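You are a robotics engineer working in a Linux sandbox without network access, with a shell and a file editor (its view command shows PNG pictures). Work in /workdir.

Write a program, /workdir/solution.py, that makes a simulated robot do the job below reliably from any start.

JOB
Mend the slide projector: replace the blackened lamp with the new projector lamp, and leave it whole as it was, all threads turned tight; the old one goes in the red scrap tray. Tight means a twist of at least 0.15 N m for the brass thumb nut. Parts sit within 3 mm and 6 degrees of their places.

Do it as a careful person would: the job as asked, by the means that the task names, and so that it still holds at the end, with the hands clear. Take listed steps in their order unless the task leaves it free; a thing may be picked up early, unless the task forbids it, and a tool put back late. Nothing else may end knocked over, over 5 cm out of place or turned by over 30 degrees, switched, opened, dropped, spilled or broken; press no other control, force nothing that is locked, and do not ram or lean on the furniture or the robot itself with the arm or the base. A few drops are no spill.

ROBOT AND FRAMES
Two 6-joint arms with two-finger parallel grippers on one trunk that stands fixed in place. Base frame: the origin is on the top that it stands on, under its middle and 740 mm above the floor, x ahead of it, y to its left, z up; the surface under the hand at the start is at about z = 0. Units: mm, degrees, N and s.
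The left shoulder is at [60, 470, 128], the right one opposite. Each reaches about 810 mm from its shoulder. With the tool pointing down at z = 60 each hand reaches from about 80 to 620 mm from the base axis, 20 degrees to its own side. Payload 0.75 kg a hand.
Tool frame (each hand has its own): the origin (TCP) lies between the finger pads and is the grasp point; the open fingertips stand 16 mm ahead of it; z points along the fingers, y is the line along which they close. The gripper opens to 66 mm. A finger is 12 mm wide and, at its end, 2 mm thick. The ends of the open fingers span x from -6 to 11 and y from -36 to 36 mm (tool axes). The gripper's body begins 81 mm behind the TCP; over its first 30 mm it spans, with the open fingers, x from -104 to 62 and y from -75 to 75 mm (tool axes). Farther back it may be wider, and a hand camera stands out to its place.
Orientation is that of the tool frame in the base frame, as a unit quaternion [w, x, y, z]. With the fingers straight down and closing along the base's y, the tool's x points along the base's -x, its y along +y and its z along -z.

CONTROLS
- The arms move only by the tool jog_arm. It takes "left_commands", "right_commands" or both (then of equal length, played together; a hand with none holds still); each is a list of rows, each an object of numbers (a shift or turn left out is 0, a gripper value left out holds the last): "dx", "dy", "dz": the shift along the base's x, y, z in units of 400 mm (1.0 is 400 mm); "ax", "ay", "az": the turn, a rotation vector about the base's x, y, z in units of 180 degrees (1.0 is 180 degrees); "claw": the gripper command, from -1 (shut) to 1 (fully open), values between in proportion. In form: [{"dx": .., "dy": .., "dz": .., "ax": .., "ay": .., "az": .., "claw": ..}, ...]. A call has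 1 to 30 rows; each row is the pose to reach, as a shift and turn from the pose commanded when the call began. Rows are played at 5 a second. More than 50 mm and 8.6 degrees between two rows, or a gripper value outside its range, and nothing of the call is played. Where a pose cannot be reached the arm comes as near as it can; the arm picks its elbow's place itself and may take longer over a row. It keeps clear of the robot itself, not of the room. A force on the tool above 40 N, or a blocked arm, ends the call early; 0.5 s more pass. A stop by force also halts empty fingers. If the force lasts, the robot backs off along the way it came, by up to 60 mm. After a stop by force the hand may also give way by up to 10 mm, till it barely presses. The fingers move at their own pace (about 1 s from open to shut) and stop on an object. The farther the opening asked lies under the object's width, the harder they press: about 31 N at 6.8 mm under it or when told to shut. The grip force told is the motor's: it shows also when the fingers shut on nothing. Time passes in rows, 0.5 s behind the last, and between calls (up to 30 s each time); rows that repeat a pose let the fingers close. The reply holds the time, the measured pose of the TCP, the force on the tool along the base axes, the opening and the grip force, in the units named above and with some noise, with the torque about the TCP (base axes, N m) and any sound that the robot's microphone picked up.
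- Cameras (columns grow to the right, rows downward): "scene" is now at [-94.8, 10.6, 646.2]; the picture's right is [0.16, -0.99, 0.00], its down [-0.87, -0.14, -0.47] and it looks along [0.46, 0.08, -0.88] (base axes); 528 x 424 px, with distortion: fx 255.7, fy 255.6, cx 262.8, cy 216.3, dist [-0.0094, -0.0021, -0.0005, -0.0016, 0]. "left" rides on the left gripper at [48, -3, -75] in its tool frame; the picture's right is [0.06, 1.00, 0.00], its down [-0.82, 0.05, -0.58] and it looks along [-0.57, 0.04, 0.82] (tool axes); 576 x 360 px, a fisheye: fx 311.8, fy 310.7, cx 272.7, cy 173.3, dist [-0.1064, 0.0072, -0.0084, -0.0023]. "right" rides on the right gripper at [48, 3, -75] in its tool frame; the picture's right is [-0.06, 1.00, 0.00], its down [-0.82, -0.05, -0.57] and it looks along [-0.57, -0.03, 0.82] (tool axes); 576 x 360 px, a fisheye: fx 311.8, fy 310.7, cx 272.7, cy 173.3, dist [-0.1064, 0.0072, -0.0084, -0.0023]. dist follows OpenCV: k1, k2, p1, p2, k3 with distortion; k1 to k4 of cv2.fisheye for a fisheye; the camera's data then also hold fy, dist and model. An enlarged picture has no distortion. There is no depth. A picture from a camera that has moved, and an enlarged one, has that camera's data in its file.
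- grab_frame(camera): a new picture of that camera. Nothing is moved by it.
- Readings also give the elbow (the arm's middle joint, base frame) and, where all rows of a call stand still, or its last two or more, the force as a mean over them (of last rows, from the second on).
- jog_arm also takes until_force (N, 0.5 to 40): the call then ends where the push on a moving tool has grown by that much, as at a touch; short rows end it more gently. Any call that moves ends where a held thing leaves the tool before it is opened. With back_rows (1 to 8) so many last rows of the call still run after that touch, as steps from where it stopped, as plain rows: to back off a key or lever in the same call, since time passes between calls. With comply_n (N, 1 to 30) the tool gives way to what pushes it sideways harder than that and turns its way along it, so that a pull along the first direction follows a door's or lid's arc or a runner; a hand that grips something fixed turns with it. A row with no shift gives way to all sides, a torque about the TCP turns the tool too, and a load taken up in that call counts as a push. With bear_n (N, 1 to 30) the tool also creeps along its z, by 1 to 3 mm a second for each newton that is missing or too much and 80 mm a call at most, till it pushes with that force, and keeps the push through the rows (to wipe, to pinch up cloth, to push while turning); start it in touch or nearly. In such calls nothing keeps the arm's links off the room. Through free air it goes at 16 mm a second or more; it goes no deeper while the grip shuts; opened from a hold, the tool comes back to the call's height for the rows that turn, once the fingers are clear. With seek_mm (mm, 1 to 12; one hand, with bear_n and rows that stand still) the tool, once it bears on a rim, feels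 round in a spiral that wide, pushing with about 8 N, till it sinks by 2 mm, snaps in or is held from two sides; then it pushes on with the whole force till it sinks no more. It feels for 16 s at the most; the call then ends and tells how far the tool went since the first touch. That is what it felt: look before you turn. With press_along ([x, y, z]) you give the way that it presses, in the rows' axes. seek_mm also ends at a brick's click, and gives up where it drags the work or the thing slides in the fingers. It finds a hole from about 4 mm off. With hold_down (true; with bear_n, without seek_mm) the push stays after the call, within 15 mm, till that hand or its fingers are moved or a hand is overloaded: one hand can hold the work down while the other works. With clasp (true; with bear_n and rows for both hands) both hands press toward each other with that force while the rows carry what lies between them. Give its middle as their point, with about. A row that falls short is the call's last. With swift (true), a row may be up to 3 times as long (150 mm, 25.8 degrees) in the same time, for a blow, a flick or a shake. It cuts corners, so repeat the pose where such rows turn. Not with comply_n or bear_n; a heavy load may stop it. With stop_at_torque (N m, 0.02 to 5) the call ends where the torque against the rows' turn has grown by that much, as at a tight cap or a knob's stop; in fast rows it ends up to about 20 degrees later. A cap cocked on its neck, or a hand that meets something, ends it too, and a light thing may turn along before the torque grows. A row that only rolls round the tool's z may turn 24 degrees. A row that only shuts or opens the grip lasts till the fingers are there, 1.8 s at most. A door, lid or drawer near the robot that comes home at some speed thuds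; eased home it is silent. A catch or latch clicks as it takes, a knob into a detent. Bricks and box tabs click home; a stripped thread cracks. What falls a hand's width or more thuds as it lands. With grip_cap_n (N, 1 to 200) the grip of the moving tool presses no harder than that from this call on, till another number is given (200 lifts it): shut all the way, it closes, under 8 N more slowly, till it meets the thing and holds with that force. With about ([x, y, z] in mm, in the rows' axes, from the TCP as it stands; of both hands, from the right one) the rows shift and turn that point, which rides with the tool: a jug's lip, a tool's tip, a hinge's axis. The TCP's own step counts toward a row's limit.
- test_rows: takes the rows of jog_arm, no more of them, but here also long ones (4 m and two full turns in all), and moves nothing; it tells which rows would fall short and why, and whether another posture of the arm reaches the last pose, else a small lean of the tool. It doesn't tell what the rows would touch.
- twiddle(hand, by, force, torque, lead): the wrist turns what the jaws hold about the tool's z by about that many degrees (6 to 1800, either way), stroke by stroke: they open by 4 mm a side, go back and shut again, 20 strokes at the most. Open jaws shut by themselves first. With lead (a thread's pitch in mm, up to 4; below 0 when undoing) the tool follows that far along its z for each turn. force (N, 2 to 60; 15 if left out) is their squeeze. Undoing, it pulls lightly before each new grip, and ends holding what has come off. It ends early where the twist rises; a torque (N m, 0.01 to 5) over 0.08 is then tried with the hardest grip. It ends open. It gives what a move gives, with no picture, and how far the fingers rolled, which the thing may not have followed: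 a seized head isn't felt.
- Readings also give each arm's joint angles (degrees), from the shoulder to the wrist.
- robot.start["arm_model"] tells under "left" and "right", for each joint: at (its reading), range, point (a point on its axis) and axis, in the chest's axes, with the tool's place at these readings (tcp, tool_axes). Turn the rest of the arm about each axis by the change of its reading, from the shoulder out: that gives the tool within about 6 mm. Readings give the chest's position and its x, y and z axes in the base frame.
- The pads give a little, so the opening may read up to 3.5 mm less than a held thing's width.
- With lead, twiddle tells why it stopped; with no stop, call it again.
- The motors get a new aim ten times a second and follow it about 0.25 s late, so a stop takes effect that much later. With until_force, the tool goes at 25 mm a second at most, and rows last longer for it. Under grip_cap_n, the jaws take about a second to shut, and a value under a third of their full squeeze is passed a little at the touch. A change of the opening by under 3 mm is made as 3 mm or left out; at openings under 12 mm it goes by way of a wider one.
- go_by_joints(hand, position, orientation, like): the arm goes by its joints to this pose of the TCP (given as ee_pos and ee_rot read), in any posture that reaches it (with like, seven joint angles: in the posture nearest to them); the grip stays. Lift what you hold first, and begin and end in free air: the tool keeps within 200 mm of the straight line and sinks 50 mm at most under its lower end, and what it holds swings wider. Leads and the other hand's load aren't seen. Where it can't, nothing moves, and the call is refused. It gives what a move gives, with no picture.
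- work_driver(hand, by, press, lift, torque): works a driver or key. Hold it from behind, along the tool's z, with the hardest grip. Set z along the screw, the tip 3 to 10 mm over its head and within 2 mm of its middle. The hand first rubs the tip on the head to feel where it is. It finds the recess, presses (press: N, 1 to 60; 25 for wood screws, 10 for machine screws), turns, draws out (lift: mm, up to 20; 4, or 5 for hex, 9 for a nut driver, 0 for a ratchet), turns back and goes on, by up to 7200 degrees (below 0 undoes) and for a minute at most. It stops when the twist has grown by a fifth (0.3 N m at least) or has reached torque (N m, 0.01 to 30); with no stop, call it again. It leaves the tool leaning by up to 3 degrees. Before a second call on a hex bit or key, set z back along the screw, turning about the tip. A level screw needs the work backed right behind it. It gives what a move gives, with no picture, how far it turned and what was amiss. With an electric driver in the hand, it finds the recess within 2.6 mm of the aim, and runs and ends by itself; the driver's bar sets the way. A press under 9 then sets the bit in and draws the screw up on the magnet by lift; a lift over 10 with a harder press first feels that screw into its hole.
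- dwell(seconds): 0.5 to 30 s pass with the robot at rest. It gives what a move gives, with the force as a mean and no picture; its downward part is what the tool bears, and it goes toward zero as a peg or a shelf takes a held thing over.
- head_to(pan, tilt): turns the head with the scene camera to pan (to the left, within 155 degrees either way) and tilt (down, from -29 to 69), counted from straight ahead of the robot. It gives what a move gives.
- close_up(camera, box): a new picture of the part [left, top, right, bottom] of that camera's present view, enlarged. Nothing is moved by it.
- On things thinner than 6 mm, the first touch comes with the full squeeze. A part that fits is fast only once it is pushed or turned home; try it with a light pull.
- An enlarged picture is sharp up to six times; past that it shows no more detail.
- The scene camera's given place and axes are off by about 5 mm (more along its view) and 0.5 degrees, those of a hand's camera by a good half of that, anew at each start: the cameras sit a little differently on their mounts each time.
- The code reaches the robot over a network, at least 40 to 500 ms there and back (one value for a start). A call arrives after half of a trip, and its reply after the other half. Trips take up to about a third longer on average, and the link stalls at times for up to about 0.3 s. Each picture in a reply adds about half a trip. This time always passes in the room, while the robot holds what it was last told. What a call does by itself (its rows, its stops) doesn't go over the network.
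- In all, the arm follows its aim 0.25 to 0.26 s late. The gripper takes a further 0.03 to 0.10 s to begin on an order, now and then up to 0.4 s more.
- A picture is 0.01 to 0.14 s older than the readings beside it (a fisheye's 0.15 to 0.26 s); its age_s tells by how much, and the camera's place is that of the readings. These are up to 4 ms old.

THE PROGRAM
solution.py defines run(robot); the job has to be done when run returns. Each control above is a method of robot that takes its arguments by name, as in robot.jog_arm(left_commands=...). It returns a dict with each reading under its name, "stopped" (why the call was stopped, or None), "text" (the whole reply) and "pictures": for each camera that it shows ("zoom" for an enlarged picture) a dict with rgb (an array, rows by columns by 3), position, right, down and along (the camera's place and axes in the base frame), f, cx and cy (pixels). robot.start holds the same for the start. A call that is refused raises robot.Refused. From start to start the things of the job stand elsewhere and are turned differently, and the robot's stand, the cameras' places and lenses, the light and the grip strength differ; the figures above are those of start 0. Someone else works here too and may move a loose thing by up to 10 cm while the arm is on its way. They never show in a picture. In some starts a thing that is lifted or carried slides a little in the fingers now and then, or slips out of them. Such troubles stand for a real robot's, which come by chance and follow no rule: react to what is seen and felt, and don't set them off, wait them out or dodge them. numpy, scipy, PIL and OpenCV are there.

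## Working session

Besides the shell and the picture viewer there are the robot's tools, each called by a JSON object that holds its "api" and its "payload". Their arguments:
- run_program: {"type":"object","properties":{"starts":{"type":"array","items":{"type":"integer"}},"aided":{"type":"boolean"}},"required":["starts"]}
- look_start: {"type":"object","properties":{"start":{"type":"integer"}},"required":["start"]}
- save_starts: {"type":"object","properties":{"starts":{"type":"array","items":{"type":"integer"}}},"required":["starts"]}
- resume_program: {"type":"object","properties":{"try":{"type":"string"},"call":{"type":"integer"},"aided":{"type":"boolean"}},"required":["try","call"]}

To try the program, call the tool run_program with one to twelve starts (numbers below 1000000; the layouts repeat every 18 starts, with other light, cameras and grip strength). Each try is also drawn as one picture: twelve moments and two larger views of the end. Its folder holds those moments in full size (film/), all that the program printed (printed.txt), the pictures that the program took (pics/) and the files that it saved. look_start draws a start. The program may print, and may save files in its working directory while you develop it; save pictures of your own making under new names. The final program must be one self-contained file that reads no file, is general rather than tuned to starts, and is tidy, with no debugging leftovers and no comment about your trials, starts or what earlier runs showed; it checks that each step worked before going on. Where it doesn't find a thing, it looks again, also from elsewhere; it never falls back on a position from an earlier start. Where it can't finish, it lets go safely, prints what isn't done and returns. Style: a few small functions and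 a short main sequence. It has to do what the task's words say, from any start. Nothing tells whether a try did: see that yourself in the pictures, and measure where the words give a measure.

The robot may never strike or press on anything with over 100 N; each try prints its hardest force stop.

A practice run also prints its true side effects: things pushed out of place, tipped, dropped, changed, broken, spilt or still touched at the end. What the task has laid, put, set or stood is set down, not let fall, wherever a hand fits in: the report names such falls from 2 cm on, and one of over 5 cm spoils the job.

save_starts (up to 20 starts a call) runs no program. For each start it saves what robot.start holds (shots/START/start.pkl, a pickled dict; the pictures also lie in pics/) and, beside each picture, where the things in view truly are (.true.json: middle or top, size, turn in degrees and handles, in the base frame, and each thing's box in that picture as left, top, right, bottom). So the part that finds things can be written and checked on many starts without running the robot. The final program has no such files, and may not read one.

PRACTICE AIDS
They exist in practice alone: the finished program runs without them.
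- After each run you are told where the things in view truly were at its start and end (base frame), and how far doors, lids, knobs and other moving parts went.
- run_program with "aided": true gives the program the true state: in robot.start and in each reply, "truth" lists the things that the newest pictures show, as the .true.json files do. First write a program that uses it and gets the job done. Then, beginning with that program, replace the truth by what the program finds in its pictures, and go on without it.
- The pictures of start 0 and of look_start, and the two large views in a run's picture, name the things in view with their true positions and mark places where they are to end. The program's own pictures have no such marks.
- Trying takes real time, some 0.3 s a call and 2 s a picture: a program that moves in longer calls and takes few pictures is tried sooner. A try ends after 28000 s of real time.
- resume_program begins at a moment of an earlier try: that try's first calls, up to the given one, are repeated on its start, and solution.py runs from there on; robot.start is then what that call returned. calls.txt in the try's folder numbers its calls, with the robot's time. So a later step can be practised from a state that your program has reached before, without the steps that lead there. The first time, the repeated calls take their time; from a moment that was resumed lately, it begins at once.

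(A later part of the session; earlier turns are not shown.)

```bash
cd /workdir && cat src/h_handle.py src/i_main.py
```

```text
# ---------------------------------------------------------------- taking and putting

GAP = 14        # how much wider than a thing the jaws open
CLEAR = 186     # the height at which a part is clear of the projector's posts


def turned(holds, angles):
    """The holds on a round thing, turned about its axis."""
    return [Hold(spin(2, a) @ hold.T, hold.width) for hold in holds for a in angles]


def by_top(thing):
    """Whether a thing is held along its axis."""
    return thing.T[2, 2] < -0.8


def by_foot(thing):
    """Whether a held thing has its top turned away from the hand."""
    return thing.T[2, 2] > 0.8


def top_is_free(lamp):
    """Whether a lamp is held low enough for the other hand to take it by its top."""
    return apply(inv(lamp.T), TIPS)[2] <= 49


def centre(thing, hold):
    """Allow for the shut jaws having brought a thing into their middle and square to their faces."""
    off = gap(pose(TIPS), thing.T @ hold.T @ pose(TIPS))
    thing.T = pose(TIPS) @ nudge(off * (1, 0, 1, 0, 1, 0)) @ pose(-TIPS) @ inv(hold.T)


def square(thing):
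    """Count a held round thing's turn anew, so that it is held as by the first of its holds."""
    if not thing.period:
        tool, hold = inv(thing.T), (thing.holds if by_top(thing) else thing.side_holds)[0].T
        axis = 1 if by_top(thing) else 2
        thing.T = thing.T @ spin(2, bearing(tool[:, axis]) - bearing(hold[:, axis]))


def check_hold(bench, arm):
    """Measure the thing in the hand. If it has swivelled between the fingers, the step has to be planned anew."""
    thing, was = arm.held, arm.held.T
    if bench.look(arm, thing, 1.) > SURE:
        return
    view, seen = arm.picture(apply(arm.now(), TIPS), 0.8 * norm(thing.size)), [(SURE, was)]
    for angle in range(-120, 121, 20):
        thing.T = pose(TIPS) @ spin(1, angle) @ pose(-TIPS) @ was
        seen.append((bench.look(arm, thing, 7., view), thing.T))
    _, thing.T = max(seen, key=lambda s: s[0])
    if thing.T[:3, 2] @ was[:3, 2] < 0.97:
        square(thing)
        raise Trouble('the %s has turned in the fingers' % thing.name)


def best_hold(bench, arm, thing, holds, lift, at=None, other=None):
    """The first hold with room, and the postures at it and 26 and 60 mm before it."""
    def rate(hold):
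        tool = (thing.now() if at is None else at) @ hold.T
        if arm.postures([tool, raised(tool, lift)]) is not None:
            return rate_path(bench, arm, [backed(tool, d) for d in (0, 26, 60)], hold.width + GAP, [thing], other)
    return choose(holds, rate, 'take the ' + thing.name, 0 if thing.on or thing.upright() else 4)


def suited(thing, holds, turns):
    """Holds on a round thing on the table: at all these turns if it stands, from above if it lies."""
    if thing.period or thing.on:
        return holds
    up = thing.now()[2]
    return turned(holds, turns if abs(up[2]) > 0.8 else bearing(-up) + np.array([0, 10, -10]))


def usual_holds(thing):
    return suited(thing, thing.holds if thing.upright() else thing.side_holds, (0, 45, -45))


def odd_holds(thing):
    return suited(thing, thing.odd_holds, range(0, 360, 30))


def measure(bench, arm, thing, doubt):
    """Tells whether the hand's camera sees the thing about where it is thought to be."""
    if thing.on is bench.projector:
        bench.sight(arm, thing)
        return True
    if thing is bench.new and bench.board.T is not None and norm(bench.board.middle() - thing.middle()) < 90:
        bench.look(arm, bench.board, doubt)
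    return bench.look(arm, thing, doubt) > SURE


def approach(bench, arm, thing, holds_for, lift):
    """Come up to a thing, looking at it on the way. Returns the hold to take it by."""
    far = 2
    for _ in range(6):
        hold, qs = best_hold(bench, arm, thing, holds_for(thing), lift)
        before = thing.now()
        arm.jaws(hold.width + GAP)
        reach(bench, arm, backed(before @ hold.T, (0, 26, 60)[far]), qs[far])
        if not measure(bench, arm, thing, 7. if far == 2 else 2.):
            if thing.on is not None:
                raise Trouble('the %s is not to be seen' % thing.name)
            find(bench, thing, arm)
            far = 2
        elif far == 1 and norm(thing.middle() - apply(before, thing.centre)) < 5:
            arm.settle(backed(thing.now() @ hold.T, 26), 1.)
            return hold
        else:
            far = 1 if norm(thing.middle() - apply(before, thing.centre)) < 25 else 2
    raise Trouble('the %s does not keep still' % thing.name)


def scoop(arm, plate, hold):
    """Slide a finger under a plate that lies on its handle; in the rising jaws it tips up into line with them."""
    tool, tips = plate.now() @ hold.T, hold.T @ pose(TIPS)
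    arm.settle(pose(-22 * unit(tool[:3, 2] * (1, 1, 0))) @ tool, 1.)
    arm.go(tool, 4)
    arm.jaws(0, grip_cap_n=plate.squeeze)
    arm.go(raised(tool, 50), 4)
    arm.grasp(plate, 1.5)
    plate.T = pose(TIPS) @ inv(moved(tips, np.r_[0, 0, 0.75 - tips[2, 3], 40 * unit(np.cross(UP, tips[:3, 2]))]))


def grip(bench, arm, thing, holds_for, lift):
    hold = approach(bench, arm, thing, holds_for, lift)
    if thing is bench.baffle and not thing.upright():
        return scoop(arm, thing, hold)
    tool = thing.now() @ hold.T
    short = arm.feel(tool, tool[:3, 2], 4, step=9)
    if short > 7:
        raise Trouble('the fingers met something at the ' + thing.name)
    if short > 2 or arm.push > 15:
        arm.go(backed(tool, short + 1))
    else:
        arm.settle(tool, 1., tries=2)
    arm.grasp(thing, hold.width)
    centre(thing, hold)
    square(thing)


def pick(bench, arm, thing, holds_for=usual_holds):
    lift = CLEAR - thing.seat[2, 3] if thing.on is bench.projector else 30
    grip(bench, arm, thing, holds_for, lift)
    place, depth = thing.now(), apply(thing.T, thing.centre)[2]
    lift_out(bench, arm, lift)
    if apply(thing.T, thing.centre)[2] > depth + 6 and apply(place, thing.corners)[:, 2].min() < 15:
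        put(bench, arm, [place])
        raise Trouble('the %s slid in the fingers' % thing.name)


def lift_out(bench, arm, lift):
    tool = arm.now()
    arm.go(raised(tool, 9), 3)
    arm.settle(raised(tool, 9), 1., tries=3)
    arm.go(raised(tool, lift), 8)
    if arm.now()[2, 3] < tool[2, 3] + lift - 8:
        raise Trouble('the %s does not come free' % arm.held.name)
    check_hold(bench, arm)


def let_go(arm, onto):
    thing = arm.release(onto)
    arm.jaws(arm.span + GAP)
    arm.go(backed(arm.now(), 40), 12)
    return thing


def best_place(bench, arm, thing, in_hand, places):
    """The first place with room, and the postures at it and over it."""
    def rate(place):
        tool = place @ inv(in_hand)
        down = rate_path(bench, arm, [tool, raised(tool, 45)], skip=[thing], width=arm.span if arm.held else 32)
        if down and down[0] > -4:
            away = rate_path(bench, arm, [tool, backed(tool, 60)], (arm.span if arm.held else 32) + GAP, [thing])
            return away and (min(down[0], away[0]), down[1])
    return choose(places, rate, 'put the %s down' % thing.name)


def put(bench, arm, places, beyond=16):
    """Set what the arm holds down at the first of the places that has room."""
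    thing = arm.held
    place, qs = best_place(bench, arm, thing, thing.T, places)
    swing(bench, arm, qs[-1])
    check_hold(bench, arm)
    tool = place @ inv(thing.T)
    arm.go(raised(tool, 14), 10)
    arm.adapt()
    arm.feel(tool, -UP, 3, beyond)
    arm.go(raised(arm.now(), -0.5))
    let_go(arm, None)
    thing.T = thing.settled(thing.T)


def check(bench, arm, thing, doubt):
    """Measure a thing on the table; search for it if it is not about where it should be."""
    if bench.look(arm, thing, doubt) < SURE:
        find(bench, thing, arm)


def look_over(bench, arm, thing):
    rest(bench, bench.other(arm))
    peer(bench, arm, thing.middle(), 230)
    check(bench, arm, thing, 8.)


def touching(thing, T):
    """That pose, raised or lowered till the thing touches the level 0."""
    return raised(T, -apply(T, thing.corners)[:, 2].min())


def leaning(lamp, in_hand, lean, turn):
    """The pose of a lamp that touches the level 0, its top raised by that angle and the jaws level."""
    return touching(lamp, spin(1, 90 - lean) @ spin(2, turn - bearing(in_hand[1])))


def laid(bench, thing):
    """How a held thing can be left on the table."""
    if thing in (bench.old, bench.new) and (by_top(thing) or by_foot(thing)):
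        ways = [leaning(thing, thing.T, 33 if by_top(thing) else -33, turn) for turn in (90, 270)]
        return max(ways, key=lambda T: (T @ inv(thing.T))[2, :3] @ (0.3, 0, -1))
    if thing is bench.baffle and thing.T[2, 2] > -0.5:
        return touching(thing, spin(1, 32) @ spin(2, -bearing(thing.T[2])))
    return thing.rests[0 if thing.T[2, 2] < -0.5 or thing is bench.hood else -1]


def next_arm(bench, thing):
    """The arm that should take a thing from the table."""
    if thing is bench.old:
        return nearest_arm(bench, bench.tray.middle())
    return bench.other(bench.main) if thing is bench.new else bench.main


def takeable(bench, thing, place):
    """Whether the next arm could take a held thing in a usual way if it were left at that place."""
    arm, in_hand = thing.on, thing.T
    arm.held, thing.on, thing.T = None, None, thing.settled(place)
    able = can_take(bench, next_arm(bench, thing), thing)
    arm.held, thing.on, thing.T = thing, arm, in_hand
    return able


def bare_spots(bench, near, arms, radius, shapes):
    """Bare points of the table for a thing of that radius, best first: near, easy for the arms, far from the shapes."""
    cells = np.argwhere(bench.bare[::2, ::2] > radius + 8) * 2 * CELL + CORNER
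    out = np.array([np.linalg.norm(cells - arm.chain.shoulder[:2], axis=1) for arm in arms])
    awkward = np.maximum(out.max(0) - 440, 0) + np.maximum(240 - out[0], 0)
    crowded = np.maximum(radius + 60 - bench.clearance(np.c_[cells, np.full(len(cells), 5)], shapes), 0)
    cost = np.linalg.norm(cells - near[:2], axis=1) + 3 * awkward + 4 * crowded
    return cells[np.argsort(cost)][np.sort(cost) < 900]


def parking(bench, arm, shared):
    """Free poses on the table for the held thing: near the projector or, if shared, where both arms reach it."""
    thing, lie, shapes = arm.held, laid(bench, arm.held), bench.obstacles(arm) + bench.reserved
    near, arms = (np.array([300, 0]), (arm, *bench.arms)) if shared else (bench.projector.now()[:3, 3], (arm,))
    yaw = bearing(thing.now()[:, 1]) - 90 - bearing(thing.middle() - arm.chain.shoulder) if lie[2, 2] > 0.9 else 90
    well_held = not shared and by_top(thing) and can_fit(bench, arm)
    for spot in bare_spots(bench, near, arms, np.sort(thing.size)[1] / 2, shapes):
        for turn in (0, 45, -45, 90, -90, 135, -135, 180):
            place = thing.resting(spot, yaw + turn + bearing(spot - arm.chain.shoulder[:2]), lie)
            room = bench.clearance(apply(place, thing.skin), shapes).min()
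            if room < 8:
                break
            if room > 22 and (well_held or takeable(bench, thing, place)):
                yield place


def park(bench, arm, shared=False):
    thing = arm.held
    put(bench, arm, parking(bench, arm, shared))
    check(bench, arm, thing, 4.)


def meeting(bench, giver, holds):
    """Where a held thing can be passed on: its pose, the giver's posture and the taker's holds, or None."""
    thing, taker = giver.held, bench.other(giver)
    top, side = np.array([0, 180, 90, -90, 45, -45, 135, -135]) - 70, (0, 25, -25)
    upper, turns, holds = (giver, top, turned(holds, side)) if by_top(thing) else (taker, side, turned(holds, top))

    def rate(at):
        for turn in turns:
            tool = at @ spin(2, turn) @ inv(thing.T)
            mine = rate_path(bench, giver, [backed(tool, 40), tool], other=[])
            if mine and mine[0] > 10:
                with suppress(Trouble):
                    hold, qs = best_hold(bench, taker, thing, holds, 0, at, giver.shapes(mine[1][-1]))
                    theirs = taker.shapes(qs[0], hold.width)
                    return bench.room(giver, mine[1], giver.span + GAP, [thing], theirs), mine[1]

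    spots = [np.array(p, float) for p in product((260, 330, 190), (0, 70, -70), (290, 340))]
    poses = [flat(*p, bearing(upper.chain.shoulder - p)) @ spin(1, lean) @ pose(-50 * UP)
             for lean in (45, 30, 60) for p in spots]
    with suppress(Trouble):
        at, qs = choose(poses, rate, 'pass the %s on' % thing.name)
        return at, qs[-1], holds


def hand_over(bench, giver, holds):
    """Pass a round thing on; one arm holds it by its top, the other by its side. Tells whether there was a way."""
    thing, taker = giver.held, bench.other(giver)
    rest(bench, taker)
    plan = meeting(bench, giver, holds)
    if plan is None:
        return False
    at, q, holds = plan
    swing(bench, giver, q)
    check_hold(bench, giver)
    thing.T = thing.T @ spin(2, bearing((inv(thing.now()) @ at)[:, 0]))
    grip(bench, taker, thing, lambda _: holds, 0)
    giver.held = None
    giver.jaws(giver.span + GAP)
    giver.go(backed(giver.now(), 45), 12)
    rest(bench, giver)
    check_hold(bench, taker)
    return True


def can_take(bench, arm, thing, holds_for=usual_holds):
    with suppress(Trouble):
        return best_hold(bench, arm, thing, holds_for(thing), 30, other=[])


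def pick_up(bench, thing):
    """Take a thing from the table with the next arm, else with the other. If neither can, look at it again."""
    arm = next_arm(bench, thing)
    for holds_for, taker in product((usual_holds, odd_holds), (arm, bench.other(arm))):
        if can_take(bench, taker, thing, holds_for):
            rest(bench, bench.other(taker))
            return pick(bench, taker, thing, holds_for)
    look_over(bench, nearest_arm(bench, thing.middle()), thing)


def window_seen(bench, arm, T):
    """How well the window shows where a hood at T would have it; one half if that face can't be looked at."""
    window = make_window()
    window.T = T
    roll = bearing(T[:, 0]) + 180 - bearing(window.middle() - arm.chain.shoulder)
    with suppress(Trouble):
        peer(bench, arm, window.middle(), 230, roll + np.array([0, 25, -25]))
        if unit((arm.now() @ arm.camera())[:3, 3] - window.middle()) @ T[:3, 0] > 0.3:
            return bench.look(arm, window, 5.)
    return 0.5


def tell_front(bench, hood):
    """Tell the front of a hood that has tumbled from its back."""
    arm = nearest_arm(bench, hood.middle())
    look_over(bench, arm, hood)
    hood.T = max((hood.T, hood.T @ spin(2, 180)), key=partial(window_seen, bench, arm))
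    hood.fallen = False


def fetch(bench, thing):
    """Get a thing into the main arm's hand, ready to be fitted. The lamp is passed on; others are stood up first."""
    main, helper = bench.main, bench.other(bench.main)
    for _ in range(12):
        if thing.on is main and by_top(thing) and can_fit(bench, main):
            return
        if thing is bench.hood and thing.fallen and thing.on is None and thing.upright():
            tell_front(bench, thing)
        elif thing.on is None:
            pick_up(bench, thing)
        elif thing is not bench.new:
            park(bench, thing.on, shared=thing.on is helper)
        elif thing.on is main or not top_is_free(thing) or not hand_over(bench, helper, thing.holds[:1]):
            park(bench, thing.on, shared=True)
    raise Trouble('the %s does not get into the hand' % thing.name)


LEANS = (25, 33, 41)


def tray_places(bench, lamp, in_hand, leans):
    """Poses of a lamp that leans on the tray's floor at one of these angles."""
    for lean, yaw, turn in product(leans, sorted(range(0, 360, 15), key=lambda a: abs(wrap(a, 180))), (90, 270)):
        yield bench.tray.now() @ spin(2, yaw) @ pose((-40, 0, 3)) @ leaning(lamp, in_hand, lean, turn)


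def reserve(bench):
    """Keep the room free that the hands will need at the tray and at the new lamp."""
    main, lamp, in_hand = bench.main, bench.old, inv(bench.old.holds[0].T)
    plans = [(arm, can_take(bench, arm, bench.new)) for arm in bench.arms]
    with suppress(Trouble):
        plans.append((main, best_place(bench, main, lamp, in_hand, tray_places(bench, lamp, in_hand, LEANS))))
    bench.reserved = [shape for arm, plan in plans if plan for q in plan[1][[0, -1]] for shape in arm.shapes(q)[:4]]


def scrap(bench, arm):
    """Lay the held lamp in the tray, leaning if it is held by its top, and look where it comes to rest."""
    lamp, tray = arm.held, bench.tray
    look_over(bench, arm, tray)
    put(bench, arm, tray_places(bench, lamp, lamp.T, LEANS if by_top(lamp) else (0,)), 6)
    look_over(bench, arm, tray)
    check(bench, arm, lamp, 14.)


def in_tray(bench, thing):
    return thing.on is None and np.all(np.abs(apply(inv(bench.tray.now()), thing.middle())) < (55, 40, 40))


# ---------------------------------------------------------------- fitting parts

def seat_pose(bench, part, turn, height=0.):
    """The tool's pose when the part in its hand is so high over its seat."""
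    return raised(bench.projector.now(), height) @ part.seat @ spin(2, turn) @ inv(part.T)


def work_in(bench, arm, goal):
    """Feel down to goal; if the held part catches, slide it about under a light push. Tells whether it got there."""
    short = arm.feel(goal, -UP, 3.5, 2, 3)
    for angle in (0, 180, 90, 270, 45, 225, 135, 315):
        if short < 1.5:
            break
        arm.go(pose(3 * (bench.projector.now() @ spin(2, angle))[:3, 0]) @ raised(goal, short - 3.5), 1.2)
        short = arm.now()[2, 3] - goal[2, 3]
    return short < 1.5


def best_turn(bench, arm, holds):
    """The first of these holds' turns at which the held part can go down on its seat, and the postures for that."""
    def rate(turn):
        heights = np.linspace(0, CLEAR - part.seat[2, 3], 3)
        return rate_path(bench, arm, [seat_pose(bench, part, turn, h) for h in heights], skip=[part])

    part = arm.held
    turns = [0] if part.period else [bearing(hold.T[:, 1]) - bearing(part.T[1]) for hold in holds[:4]]
    return choose(turns, rate, 'fit the ' + part.name)


def can_fit(bench, arm):
    with suppress(Trouble):
        return best_turn(bench, arm, arm.held.holds)


def lower_in(bench, arm, holds):
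    """Bring the held part over its seat, and down through all that it must fit. Returns its turn."""
    part = arm.held
    turn, qs = best_turn(bench, arm, holds)
    swing(bench, arm, qs[-1])
    check_hold(bench, arm)
    for mouth in part.mouths:
        for _ in range(3):
            arm.go(seat_pose(bench, part, turn, mouth + 6), 6)
            arm.adapt()
            bench.sight(arm)
            arm.settle(seat_pose(bench, part, turn, mouth + 3), 0.7, part.T[:3, 3])
            if work_in(bench, arm, seat_pose(bench, part, turn, mouth - 4)):
                break
        else:
            raise Trouble('the %s does not go in' % part.name)
    return turn


def snap_in(arm):
    for _ in range(12):
        if arm.snapped:
            return
        arm.press(2.5)
    raise Trouble('the lamp does not snap in')


def seat(bench, arm):
    """Set the held part on its seat and let it go."""
    part = arm.held
    turn = lower_in(bench, arm, part.holds)
    arm.go(seat_pose(bench, part, turn, 5), 5)
    if part is bench.hood:
        work_in(bench, arm, seat_pose(bench, part, turn, 0.5))
    arm.feel(seat_pose(bench, part, turn), -UP, 4, 6)
    if part is bench.new:
        snap_in(arm)
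    arm.go(raised(arm.now(), -0.5))
    let_go(arm, bench.projector)
    if part is bench.new:
        part.T = part.seat


def misfit(bench, arm, part):
    """By the camera: how far a part is off its seat, in mm and degrees."""
    bench.sight(arm, part)
    off = gap(part.seat, part.T)
    far = (apply(part.T, part.centre) - apply(part.seat, part.centre)) * (0.6, 0.6, 0.3 if part is bench.new else 1)
    return norm(far), norm(off[3:] * (1, 1, part.period > 0))


# ---------------------------------------------------------------- thumb nuts

NUT_GAP = 33        # the jaws' opening over a nut; the hood's handle is near
TIGHT = 0.15        # N m


def strokes(bench, arm, nut):
    """The ends of the widest turn that the wrist has room for over a nut, as turns of the nut's hold."""
    def rate(hold):
        q = arm.posture(bench.projector.now() @ nut.seat @ hold.T)
        return None if q is None else (0, q)

    hold, q = choose(nut.holds, rate, 'turn a nut')
    angles = np.arange(-160, 161, 10)
    rooms = bench.rooms(arm, [np.r_[q[:5], a] for a in angles], NUT_GAP, [nut, bench.hood])
    label, _ = ndimage.label(rooms > np.clip(rooms.max() - 2, -5, 0))
    run = angles[label == 1 + np.argmax(np.bincount(label, minlength=2)[1:])]
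    if len(run) < 7:
        raise Trouble('there is no room to turn a nut')
    return [Hold(hold.T @ spin(2, q[5] - a), hold.width) for a in run[[0, -1]]], float(run[-1] - run[0])


def onto_nut(bench, arm, nut, hold):
    """Bring the open jaws down round a nut that is on its post."""
    arm.jaws(NUT_GAP)
    above = backed(nut.now() @ hold.T, 30)
    reach(bench, arm, above, arm.posture(above))
    bench.sight(arm, nut)
    nut.T = raised(nut.seat, max(nut.T[2, 3] - nut.seat[2, 3], 0))
    tool = nut.now() @ hold.T
    arm.settle(backed(tool, 22), 1.)
    if arm.feel(tool, -UP, 4, step=8) > 3:
        raise Trouble('the fingers met something at a nut')


def spin_nut(arm, nut, by, **options):
    """Shut the jaws on a nut and turn it, following its thread of 1 mm. Tells whether a twist stopped the turn."""
    start = arm.q[5]
    stopped = arm.roll(by, by / 360, 0, **options)
    if arm.width < 15:
        lose(nut)
    nut.T = raised(nut.seat, max(nut.T[2, 3] - nut.seat[2, 3] + (arm.q[5] - start) / 360, 0))
    return stopped


def unscrew(bench, arm, nut):
    """Undo a nut stroke by stroke, till it follows a light pull."""
    (hold, _), sweep = strokes(bench, arm, nut)
    onto_nut(bench, arm, nut, hold)
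    for _ in range(int(14 * 360 / sweep)):
        arm.settle(nut.now() @ hold.T, 1., (0, 0, 0), 3)
        spin_nut(arm, nut, -sweep, grip_cap_n=nut.squeeze)
        if nut.T[2, 3] > nut.seat[2, 3] + 6:
            tool, aim = arm.now(), arm.aim
            arm.go(raised(tool, 4))
            if arm.now()[2, 3] > tool[2, 3] + 2:
                nut.T = raised(nut.T, arm.now()[2, 3] - tool[2, 3])
                arm.grasp(nut, hold.width)
                square(nut)
                return lift_out(bench, arm, 25)
            arm.rows([gap(arm.aim, aim)])
        arm.roll(sweep, 0, NUT_GAP)
    raise Trouble('a thumb nut does not come off')


def screw_on(bench, arm, nut):
    """Set a nut on its post, run it down with a light grip, and tighten it."""
    (_, hold), sweep = strokes(bench, arm, nut)
    if nut.on is arm:
        turn = lower_in(bench, arm, [hold])
        arm.feel(seat_pose(bench, nut, turn), -UP, 2, 0, 1.5)
        arm.release(bench.projector)
    else:
        onto_nut(bench, arm, nut, hold)
    start, down, twists = arm.q[5], False, np.zeros(0)
    for _ in range(int(14 * 360 / sweep) + 6):
        if down:
            twists = np.r_[twists, tighten(arm, min(sweep, 90))]
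            if twists[-1] > 1.75 * TIGHT or np.sum(twists > 1.2 * TIGHT) > 2:
                return arm.go(backed(arm.now(), 35), 12)
            down = twists[-1] > 0.6 * TIGHT
        else:
            down = spin_nut(arm, nut, sweep, grip_cap_n=12, stop_at_torque=0.06)
        arm.roll(arm.q[5] - start, 0, NUT_GAP)
        arm.settle(nut.now() @ hold.T, 1., (0, 0, 0), 3)
    raise Trouble('a thumb nut does not get tight')


def tighten(arm, most):
    """With the hardest grip, turn on till the nut is well tight or the fingers slip.

    Returns the twist, less the wrist's friction."""
    step = 5
    idle = np.mean([arm.twist(step) for _ in range(3)])
    arm.jaws(0, grip_cap_n=200)
    arm.jaws(0)
    felt, start = [0, 0], arm.now()
    for _ in range(int(most / step) - 3):
        felt.append(arm.twist(step) - idle)
        if np.mean(felt[-3:]) > 1.85 * TIGHT or norm(gap(start, arm.now())[:2]) > 3:
            break
    arm.jaws(NUT_GAP)
    return np.convolve(felt, np.ones(3) / 3).max()


# ---------------------------------------------------------------- the job

def lifts_by(bench, part, hold):
    """Whether the main arm has the reach and the room to lift a part off the projector by that hold."""
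    goals = [raised(part.now() @ hold.T, height) for height in (0, CLEAR + 5 - part.seat[2, 3])]
    rating = rate_path(bench, bench.main, goals, hold.width, [*bench.nuts, bench.hood, part])
    return rating is not None and rating[0] > -4


def prepare(bench):
    survey(bench)
    for part in (bench.hood, bench.baffle):
        part.holds = [hold for hold in part.holds if lifts_by(bench, part, hold)] or part.holds
    reserve(bench)


def take_off(bench, part):
    arm = bench.main
    if part.on is bench.projector:
        (unscrew if part in bench.nuts else pick)(bench, arm, part)
    if part.on is arm:
        park(bench, arm)


def throw_out(bench, lamp):
    for _ in range(8):
        arm = next_arm(bench, lamp)
        if in_tray(bench, lamp):
            bench.reserved = []
            return
        if lamp.on is bench.projector:
            pick(bench, bench.main, lamp)
        elif lamp.on is None:
            pick_up(bench, lamp)
        elif lamp.on is arm and not by_foot(lamp):
            scrap(bench, arm)
        elif not (by_top(lamp) and hand_over(bench, lamp.on, lamp.side_holds[:12])):
            park(bench, lamp.on, shared=True)
    raise Trouble('the old lamp is not in the tray')


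def put_on(bench, part):
    arm = bench.main
    rest(bench, bench.other(arm))
    if part.on is not bench.projector:
        fetch(bench, part)
    elif part not in bench.nuts:
        pick(bench, arm, part)
    if part in bench.nuts:
        screw_on(bench, arm, part)
    else:
        seat(bench, arm)
    far, turn = misfit(bench, arm, part)
    if far > 2.4 or turn > 4:
        raise Trouble('the %s does not sit right' % part.name)


def steps_of(bench):
    """The job as (words, step, things)."""
    covers = [*bench.nuts, bench.hood, bench.baffle, bench.chimney]
    return [('look round', prepare, ()),
            *[('take off the ' + part.name, take_off, (part,)) for part in covers],
            ('scrap the old lamp', throw_out, (bench.old,)),
            *[('fit the ' + part.name, put_on, (part,)) for part in (bench.new, *reversed(covers))],
            ('draw back', draw_back, ())]


def withdraw(arm):
    """Draw an empty hand back along its fingers; if they catch, try again with another opening."""
    goal = backed(arm.now(), 35)
    if arm.joints_for(goal, arm.q) is None:
        return
    for width in (arm.width + 10, arm.width - 4) if arm.width > 15 else (0, 25):
        arm.jaws(width)
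        if arm.feel(goal, -goal[:3, 2], 6, step=6) < 8:
            return arm.jaws(max(width, 30))
    raise Trouble('the %s hand is caught' % arm.side)


def back_off(bench, arm):
    if arm.held:
        at_projector = norm((arm.held.middle() - bench.projector.now()[:3, 3])[:2]) < 50
        with suppress(Trouble):
            arm.go(raised(arm.now(), max(CLEAR - arm.held.now()[2, 3], 0) if at_projector else 25), 6)
    elif np.abs(arm.q - REST).max() > 8:
        withdraw(arm)


def recover(bench):
    """After a trouble: draw the hands back, and find what was lost."""
    for arm in bench.arms:
        back_off(bench, arm)
    for thing in bench.things:
        if thing.lost:
            find_again(bench, thing)
            thing.lost = False


def attempt(bench, step, things, tries=7):
    """Tells whether the step got done."""
    for count in range(tries):
        try:
            if count:
                recover(bench)
            step(bench, *things)
            return True
        except (Trouble, bench.robot.Refused, ValueError, IndexError) as trouble:
            print('Trouble:', trouble)
    return False


def give_up(bench):
    """Set down what is held, on a free place or else right below the hand, and draw back."""
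    for arm in bench.arms:
        if arm.held and not attempt(bench, park, (arm,), 2) and arm.held:
            with suppress(Trouble, bench.robot.Refused):
                arm.feel(raised(arm.now(), -arm.now()[2, 3]), -UP, 3)
                let_go(arm, None)
    attempt(bench, draw_back, (), 2)


def run(robot):
    bench = Bench(robot)
    steps = steps_of(bench)
    for i, (_, step, things) in enumerate(steps):
        if not attempt(bench, step, things):
            give_up(bench)
            print('Not done:', ', '.join(what for what, _, _ in steps[i:]))
            return
    print('Done.')
```

```bash
cd /workdir && cat src/f_bench.py src/g_moves.py
```

```text
# ---------------------------------------------------------------- the bench: seeing

CELL, CORNER = 10., np.array([-400., -800.])        # the map of the table
TALL = 280.                                         # height taken for anything large that is not known
SURE = 0.65                                         # share of its outline by which a thing counts as seen


class Bench:
    """The table with its things, the robot's eyes and arms, and what is known of them."""

    def __init__(self, robot):
        self.belief = Belief(left=Arm.spread, right=Arm.spread, head=Head.spread, projector=np.array([30, 30, 10]))
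        self.robot, self.head = robot, Head(robot, self.belief)
        self.arms = [Arm(robot, side, self.belief) for side in ('left', 'right')]
        self.projector, self.tray, self.board = make_projector(), make_tray(), make_board()
        self.nuts = [make_nut(-38), make_nut(38)]
        self.hood, self.baffle, self.chimney = make_hood(), make_baffle(), make_chimney()
        self.old, self.new = make_lamp('old lamp', 'dark'), make_lamp('new lamp', 'blue')
        parts = [*self.nuts, self.hood, self.baffle, self.chimney, self.old]
        for part in parts:
            part.on, part.T = self.projector, part.seat
        self.things = [self.projector, *parts, self.new, self.tray, self.board]
        self.stand = [(POLE, np.eye(4))] + [(FOOT, pose(arm.chain.shoulder)) for arm in self.arms]
        self.main = self.arms[0]            # the arm that works at the projector
        self.bare = self.to_wall = None     # maps of the table
        self.reserved = []                  # room that is kept free when parts are set down

    def known(self):
        return [t for t in self.things if (t.on if isinstance(t.on, Thing) else t).T is not None]

    def other(self, arm):
        return self.arms[arm is self.arms[0]]

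    def shown_on(self, thing):
        """The parts on a thing, but for those under the hood."""
        return [t for t in ([*self.nuts, self.hood] if self.hood.on is thing else self.things) if t.on is thing]

    def robot_in(self, view, eye):
        """The robot's own pieces, as that eye sees them."""
        shapes = self.stand + [s for arm in self.arms for s in arm.shapes()[:2 if arm is eye else 5]]
        return [(shape.pieces, inv(view.T) @ T) for shape, T in shapes]

    def scene(self, view, eye, without=()):
        return [(t.pieces, inv(view.T) @ t.now()) for t in self.known() if t not in without] + self.robot_in(view, eye)

    def fit(self, view, eye, loose, camera=np.full(6, 1e-3), slides=0):
        """Fit the camera and things, loose = {thing: (frame, spread)}, each about its frame; the first thing leads.

        slides: the reach, in mm, of a search beforehand. Returns the fit, how well it went, and the things' poses."""
        things, frames = list(loose), [frame for frame, _ in loose.values()]
        before, rest = [inv(frame) @ t.now() for t, frame in zip(things, frames)], self.scene(view, eye, things)
        spread, used = np.concatenate([camera] + [s for _, s in loose.values()]), range(len(things))
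        middle, camera_loose = apply(inv(view.T), things[0].middle()), camera[3] > 0.1
        px = view.f[0] / norm(middle)

        def poses(x):
            return [frame @ nudge(v) @ T for frame, v, T in zip(frames, x[6:].reshape(-1, 6), before)]

        def scene(x):
            fixed, free = inv(view.T), inv(view.T @ nudge(x[:6]))
            return [(t.pieces, (fixed if t.on is eye else free) @ T) for t, T in zip(things, poses(x))] + rest

        def slid(x, most):
            for turn in shifts(view, scene(x), used, int(np.clip(slides * px, 8, 130)), most):
                way = frames[0][:3, :3].T @ view.T[:3, :3] @ (rot(turn).T @ middle - middle)
                yield x + np.r_[np.zeros(3), turn * camera_loose, way * (not camera_loose), np.zeros(len(x) - 9)]

        steps, best = (max(2.2 * px, 8), max(1.4 * px, 6), 5, 3, 2, 1.5, 1.5), (-1, None)
        for i, x in enumerate(first_guesses(spread, slid if slides else None)):
            fit = Fit(view, scene, spread, used, x, steps)
            best = max(best, (fit.share(px=max(1.2, 0.35 * px)), fit), key=lambda b: b[0])
            if best[0] > 0.85 - 0.03 * i:
                break
        return best[1], best[0], poses(best[1].x)

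    def play_of(self, thing, eye, doubt):
        """The frame about which a thing may be off, and by how much."""
        if thing.on is eye:
            return eye.now() @ pose(TIPS), np.array([doubt + 1.5, 0.5, doubt + 1.5, 1, doubt + 4, 1.5])
        if isinstance(thing.on, Arm):
            return pose(thing.middle()), np.array([doubt, doubt, doubt, 1.5, 1.5, 1.5])
        tilt = 1.5 if thing.on is None and thing.upright() else 4
        return pose(thing.middle()), np.array([doubt, doubt, min(doubt, 4), tilt, tilt, 1 + doubt / 2])

    def look(self, eye, thing, doubt=3., view=None):
        """Measure a thing that is within about `doubt` mm of where it is thought to be. Returns how well it is seen."""
        view = view or eye.picture(thing.middle(), norm(thing.size) / 2 + 4 + 1.5 * doubt)
        loose = {t: self.play_of(thing, eye, doubt) for t in [thing] + self.shown_on(thing)}
        _, share, poses = self.fit(view, eye, loose, slides=2.5 * doubt * (doubt > 2))
        if share < SURE + 0.1 and doubt < 5:
            return self.look(eye, thing, 7.)
        if share > SURE:
            thing.put_at(poses[0], thing.on)
        return share

    def sight(self, eye, part=None, doubt=1.5, radius=75):
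        """Measure the eye against the projector, and with it the thing in its hand and the given part."""
        projector, shown = self.projector, self.hood if self.hood.on is eye else part
        view = eye.picture(shown.middle() if shown else apply(projector.now(), (20, 0, 115)),
                           radius + 2 * doubt + 25 * (self.hood.on is eye))
        loose = {projector: (projector.now(), np.full(6, 1e-3))}
        for t in self.known():
            if t is part or t.on is eye:
                loose[t] = self.play_of(t, eye, 1.5 if t.on is eye else 3.)
            elif t in self.shown_on(projector):
                loose[t] = t.now(), np.array([0.4, 0.4, 0.3, 0.15, 0.15, 0.4])
        fit, share, poses = self.fit(view, eye, loose, np.repeat([1.6, 0.45], 3) * doubt, 4 * doubt * (doubt > 2))
        if share < (0.7 if doubt < 8 else 0.6):
            if doubt > 8:
                lose(projector)
            if eye.held:
                self.look(eye, eye.held, 7.)
            return self.sight(eye, part, 9., radius + 20)
        for k, (t, T) in enumerate(zip(loose, poses)):
            if (t is part or t.on is eye) and fit.share(k, 2) > 0.6:
                t.put_at(T, t.on)
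            elif t is part:
                lose(t)
        self.belief.loosen('projector', np.array([0.15, 0.15, 0.05]) * (100 if doubt > 8 else 1))
        self.belief.loosen(eye.side, 0.03 * (np.arange(len(eye.spread)) < 6))
        self.learn_from(eye, view, fit)

    def learn_from(self, eye, view, fit):
        """Share out between the eye and the projector's place how far the camera was off in a fit."""
        place = self.projector.now()
        seen = inv(view.T @ nudge(fit.x[:6])) @ place

        def miss(x, p):
            d = seen @ inv(place @ flat(p[0], p[1], 0, p[2])) @ view.pose(x)
            return np.r_[d[:3, 3], rotvec(d)]

        self.learn((eye.side, 'projector'), miss, fit.cov[:6, :6] + np.diag([0.15] * 3 + [0.04] * 3) ** 2)

    def learn(self, names, miss, noise):
        self.belief.learn(names, miss, noise)
        x, y, yaw = self.belief['projector']
        self.projector.T = self.projector.T @ flat(x, y, 0, yaw)
        self.belief.x[self.belief.part['projector']] = 0

    def sight_fingers(self, arm):
        """Measure the camera against its own fingers."""
        def scene(x):
            tool = inv(arm.camera() @ nudge(x[:6]))
            return [(FINGERS[s].exact, tool @ pose((0, s * (arm.width + x[6]) / 2, 0))) for s in FINGERS]

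        view, mount, tips = arm.picture(arm.now()[:3, 3], 38), arm.belief[arm.side][30:], apply(inv(arm.camera()), TIPS)
        turns = shifts(view, scene(np.zeros(7)), (0, 1), 70, 3)
        fits = [Fit(view, scene, [4] * 3 + [0.3] * 3 + [0.5], (0, 1), np.r_[tips - rot(turn).T @ tips, np.zeros(4)],
                    (14, 10, 7, 5, 3, 2, 2)) for turn in turns]
        fit = max(fits, key=lambda f: f.share(px=2))
        if fit.share(px=2) > 0.8:
            noise = fit.cov[:6, :6] + np.diag([0.3] * 3 + [0.1] * 3) ** 2
            self.learn((arm.side,), lambda x: x[30:] - mount - fit.x[:6], noise)

    def may_be_at(self, thing, near, point):
        """Whether a point is within reach, or near a given one, and not inside one of the large things."""
        large = [self.projector, self.hood] + [self.board, self.tray] * (thing.period > 0)
        shapes = [(t, t.T) for t in large if t is not thing and t.on is None and t.T is not None]
        within = norm(point) < 750 if near is None else norm((point - near)[:2]) < 170
        return within and self.clearance(np.array([[*point[:2], 4]]), shapes)[0] > 5

    def in_view(self, view, eye, thing):
        """How many mm of a thing's edges a picture shows."""
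        T = inv(view.T) @ thing.now()
        points = outline(view, [(thing.pieces, T)] + self.scene(view, eye, [thing]), [0], 5)
        return 5 * len(points) * norm(apply(T, thing.centre)) / view.f[0]

    def spot(self, eye, thing, near=None, view=None):
        """Find a thing on the table by its colours, and make sure of it by its edges."""
        view, was = view or eye.wide(), (thing.on, thing.T)
        parts = [t for t in self.things if t.on is thing]
        drawn = [(thing.pieces, np.eye(4))] + [(t.pieces, t.T) for t in self.shown_on(thing)]
        found, close, at, best = [], None, None, 0
        likely = partial(self.may_be_at, thing, near)
        for T in guesses(view, thing, drawn, self.scene(view, eye, [thing, self.board, self.tray] + parts), likely):
            thing.on, thing.T = None, T
            elsewhere = close is None or norm(thing.middle() - at) > 25
            if best > 0.7 and elsewhere or best > 0.85 and len(thing.rests) == 1:
                continue
            if elsewhere:
                at = thing.middle()
                close = eye.picture(at, norm(thing.size) / 2 + 25)
            share = self.look(eye, thing, 8., close)
            length = self.in_view(close, eye, thing)
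            if share > SURE and length > 1.2 * norm(thing.size) and likely(thing.middle()):
                found, best = found + [((share - 0.5) * length, thing.T)], max(best, share)
        if not found:
            thing.on, thing.T = was
            return False
        _, T = max(found, key=lambda f: f[0])
        if thing.period == 180 and was[1] is not None and was[0] is None and T[:3, 0] @ was[1][:3, 0] < 0:
            T = T @ spin(2, 180)
        thing.T = flat(*T[:2, 3], 0, bearing(T[:, 0])) if thing is self.projector else T
        self.belief.loosen('projector', np.array([4, 4, 1.5]) * (thing is self.projector))
        return True

    # -- room

    def map_table(self, view):
        """For each cell of the table: how far to the edge of the bare table, and to something large and unknown."""
        cells = np.moveaxis(np.mgrid[:120, :160], 0, -1) * CELL + CORNER
        q = apply(inv(view.T), np.dstack([cells, np.zeros(cells.shape[:2])]))
        uv = view.pixels(q)
        u, v = np.clip(uv, 0, (view.w - 1, view.h - 1)).round().astype(int).transpose(2, 0, 1)
        covered = cv2.dilate(paint(view, self.scene(view, self.head)), np.ones((9, 9)))
        seen = view.inside(uv) & (q[..., 2] > 0.5 * np.linalg.norm(q, axis=2)) & (covered[v, u] == 0)
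        bare = seen & (cv2.medianBlur(tinted(view, table_hue(view), 'table'), 5)[v, u] > 0.15)
        bare = ndimage.binary_opening(bare | ~seen, iterations=3) & bare
        other = ~bare[tuple(ndimage.distance_transform_edt(~seen, return_distances=False, return_indices=True))]
        label, _ = ndimage.label(ndimage.binary_opening(other, iterations=2, border_value=1))
        large = (label > 0) & (np.bincount(label.ravel())[label] > 500)
        self.bare, self.to_wall = (CELL * ndimage.distance_transform_edt(m) for m in (bare, ~large))

    @staticmethod
    def on_map(values, pts):
        return ndimage.map_coordinates(values, ((np.atleast_2d(pts)[:, :2] - CORNER) / CELL).T, order=1, mode='nearest')

    def clearance(self, pts, shapes, walls=True):
        """How far each point is from these shapes and, where walls is true, from what is large and unknown."""
        far = np.full(len(pts), 99.)
        if self.to_wall is not None:
            to_wall = np.hypot(np.maximum(self.on_map(self.to_wall, pts) - CELL, 0), np.maximum(pts[:, 2] - TALL, 0))
            far = np.where(walls, to_wall, far)
        for shape, T in shapes:
            far = np.minimum(far, shape.distance(apply(inv(T), pts)))
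        return far

    def obstacles(self, arm, skip=()):
        return [(t, t.now()) for t in self.known() if t.on is not arm and t not in skip] + self.stand

    def room(self, *what):
        return float(self.rooms(*what).min())

    def rooms(self, arm, qs, width=None, skip=(), other=None):
        """The room, beyond a margin, that the arm has at each of these sets of joint angles.

        Things in skip don't count; other: the other arm's shapes, if it is to be elsewhere by then."""
        own, margins = arm.shapes(np.atleast_2d(qs), width), [1.5, 1.5, 7, 12, 13]
        if arm.held and arm.held not in skip:
            own, margins = own + [(arm.held, own[2][1] @ arm.held.T)], margins + [4]
        pts = np.hstack([apply(T, shape.skin) for shape, T in own])
        margin = np.broadcast_to(np.repeat(margins, [len(shape.skin) for shape, _ in own]), pts.shape[:2])
        shapes = self.obstacles(arm, skip) + (self.other(arm).shapes() if other is None else other)
        far = self.clearance(pts.reshape(-1, 3), shapes, margin.ravel() < 13).reshape(margin.shape)
        return (np.minimum(far, pts[..., 2]) - margin).min(1)


# ---------------------------------------------------------------- moving about

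REST = np.array([0., -25, 92, 0, 108, 0])
LIFTS = [np.array([0, -back, fold, 0, back - fold, 0])
         for back, fold in ((10, -4), (20, -8), (32, -8), (40, 15), (55, 25))]


def way(bench, arm, end, want, trials):
    """Postures that lead to `end` with the wanted room, or None. Ways grow from both ends: by lifts, then by trial."""
    ends, dice = np.array([arm.q, end]), np.random.default_rng(trials)
    tight = bench.rooms(arm, ends) - 1.5

    def clear(a, b):
        qs = np.linspace(a, b, int(np.abs((b - a) * (1, 1, 1, 0.6, 0.6, 0.3)).max() / 3) + 2)
        need = np.where(np.abs(qs[:, None] - ends).max(2) < 15, tight, want).min(1)
        return np.all(bench.rooms(arm, qs) >= np.minimum(need, want))

    if clear(*ends):
        return [end]
    grown = [[arm.q]], [[end]]
    for i in range(2 * len(LIFTS) + trials):
        mine, theirs = grown[i % 2], grown[1 - i % 2]
        if i < 2 * len(LIFTS):
            path, step = mine[0], LIFTS[i // 2]
        else:
            path = mine[dice.integers(len(mine))]
            step = dice.uniform() * dice.normal(LIFTS[1], (30, 15, 20, 30, 30, 80))
        q = np.clip(path[-1] + step, *(arm.chain.range + (3, -3)).T)
        if clear(path[-1], q):
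            mine.append(path + [q])
            for other in theirs[:6] if i < 2 * len(LIFTS) else sorted(theirs, key=lambda p: norm(p[-1] - q))[:2]:
                if clear(q, other[-1]):
                    whole = mine[-1] + other[::-1]
                    return (whole[::-1] if i % 2 else whole)[1:]
    return None


def swing(bench, arm, end):
    """To these joint angles by a clear way. They stay barred to the arm if it does not get there."""
    arm.barred.append(end)
    for want, trials in ((7, 0), (2, 0), (5, 150), (-2, 400)):
        postures = way(bench, arm, end, want, trials)
        if postures:
            for q in postures:
                arm.swing(q)
            arm.barred.pop()
            return
    raise Trouble('the %s arm has no clear way' % arm.side)


def reach(bench, arm, goal, q):
    """To a pose and its posture: straight if it is near."""
    off = gap(arm.now(), goal)
    if norm(off[:3]) < 60 and norm(off[3:]) < 12:
        arm.go(goal, 15)
    else:
        swing(bench, arm, q)


def rest(bench, arm):
    if np.abs(arm.q - REST).max() > 8:
        swing(bench, arm, REST)


def draw_back(bench):
    for arm in bench.arms:
        rest(bench, arm)


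def choose(options, rate, what, spare=0):
    """The first option with room to spare, else the roomiest. rate(option) gives (room, postures) or None."""
    rated = []
    for option in options:
        rating = rate(option)
        if rating is not None:
            rated.append((rating[0], option, rating[1]))
            if rating[0] >= spare:
                break
    if not rated or max(r[0] for r in rated) < -4:
        raise Trouble('there is no room to ' + what)
    return max(rated, key=lambda r: r[0])[1:]


def rate_path(bench, arm, goals, width=None, skip=(), other=None):
    """Room along tool poses from the innermost to the outermost; at that one, the things in skip count too."""
    qs = arm.postures(goals)
    if qs is None:
        return None
    path = np.vstack([np.linspace(a, b, 3, endpoint=False) for a, b in zip(qs, qs[1:])] + [qs[-1:]])
    return min(bench.room(arm, path, width, skip, other), bench.room(arm, qs[-1], width, (), other)), qs


def facing(arm, point, roll, tilt, far):
    """A tool pose from which the camera sees the point from so far, just clear of the fingers."""
    ahead = arm.mount[:3, 3] + far * unit(arm.mount[:3, 2] - 0.08 * arm.mount[:3, 1])
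    return flat(*point, bearing(point - arm.chain.shoulder)) @ spin(1, -tilt) @ spin(2, roll) @ DOWN @ pose(-ahead)


def peer(bench, arm, point, far, rolls=(0, -60, 60, -120, 120), least=0):
    """Bring the camera to bear on a point, from so far or farther and tilted by at least so much."""
    def rate(T):
        q = arm.posture(T)
        return None if q is None else (bench.room(arm, q) - 15, q)
    views = [facing(arm, point, roll, tilt, far + more)
             for more, tilt, roll in product((0, 40, 80, 130), range(least, 60, 12), rolls)]
    swing(bench, arm, choose(views, rate, 'look')[1])


# ---------------------------------------------------------------- getting to know the bench

def nearest_arm(bench, point):
    return min(bench.arms, key=lambda arm: norm((point - arm.chain.shoulder)[:2]))


def look_round(bench, thing):
    """Turn the head to both sides in search of a thing, and back. Tells whether it is found."""
    side = np.sign(thing.middle()[1] or 1) if thing.T is not None else 1
    found = False
    for pan in (70, 140, -70, -140):
        if not found:
            bench.head.turn(side * pan, 68)
            found = bench.spot(bench.head, thing)
    bench.head.turn(*bench.robot.start['head pan, tilt'])
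    return found


def find(bench, thing, arm=None):
    """Find a thing that is on the table: from where the hand is, from the head, and then from elsewhere."""
    near = thing.middle() if thing.T is not None else None
    if arm and not arm.held and bench.spot(arm, thing, near):
        return
    empty = [arm for arm in bench.arms if not arm.held]
    for aside in (empty, bench.arms):
        for arm in aside:
            rest(bench, arm)
        if bench.spot(bench.head, thing):
            return
    if look_round(bench, thing):
        return
    places = [t.middle() for t in (thing, bench.board, bench.projector) if t.T is not None]
    places += [np.array([x, y, 0.]) for x in (300, 120) for y in (-250, 250)]
    for place, rolls in product(places, ((0, -40, 40), (100, -100, 140, -140))):
        arm = nearest_arm(bench, place)
        with suppress(Trouble):
            rest(bench, bench.other(arm))
            peer(bench, arm, place * (1, 1, 0), 300, rolls)
            if not arm.held and bench.spot(arm, thing):
                return
    raise Trouble('the %s is not to be found' % thing.name)


def find_again(bench, thing):
    """Find a thing that fell or was moved: back on its seat, caught above it, or on the table."""
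    last = thing.middle()
    on_table = thing.resting(last, bearing(thing.now()[:, 0]), thing.rests[0])
    if thing.seat is not None and norm((last - apply(bench.projector.now() @ thing.seat, thing.centre))[:2]) < 60:
        thing.on, thing.T = bench.projector, thing.seat
        draw_back(bench)
        for height in (0, *thing.mouths):
            thing.T = raised(thing.seat, height)
            with suppress(Trouble):
                return bench.sight(bench.head, thing)
        if bench.projector.lost and thing is not bench.hood:
            lose(bench.projector)
    thing.on, thing.T, thing.fallen = None, on_table, True
    find(bench, thing)


def calibrate(bench, arm):
    """Look at the projector from several sides, to learn where hand and camera truly are."""
    arm.jaws(30)
    bench.sight_fingers(arm)
    arm.jaws(66)
    views = [((0, 30), 0, 290, 7.), ((80, 50), 0, 220, 5.), ((0, 30), 24, 220, 3.),
             ((-80, -50), 0, 220, 3.), ((130, -130, 0), 0, 220, 3.)]
    for rolls, least, far, doubt in views:
        peer(bench, arm, apply(bench.projector.now(), (20, 0, 130)), far, rolls, least)
        bench.sight(arm, doubt=doubt, radius=0.4 * far)
    rest(bench, arm)


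def survey(bench):
    """Find the projector, measure all cameras against it, and then find the rest."""
    head = bench.head
    draw_back(bench)
    view = head.wide()
    if not bench.spot(head, bench.projector, view=view):
        find(bench, bench.projector)
    bench.sight(head, doubt=4., radius=140)
    bench.map_table(view)
    bench.main = nearest_arm(bench, bench.hood.middle())
    for arm in (bench.main, bench.other(bench.main)):
        calibrate(bench, arm)
    view = head.wide()
    missing = [t for t in (bench.tray, bench.board, bench.new) if not bench.spot(head, t, view=view)]
    bench.map_table(view)
    for thing in missing:
        try:
            find(bench, thing)
        except Trouble:
            if thing is not bench.board:
                raise
```

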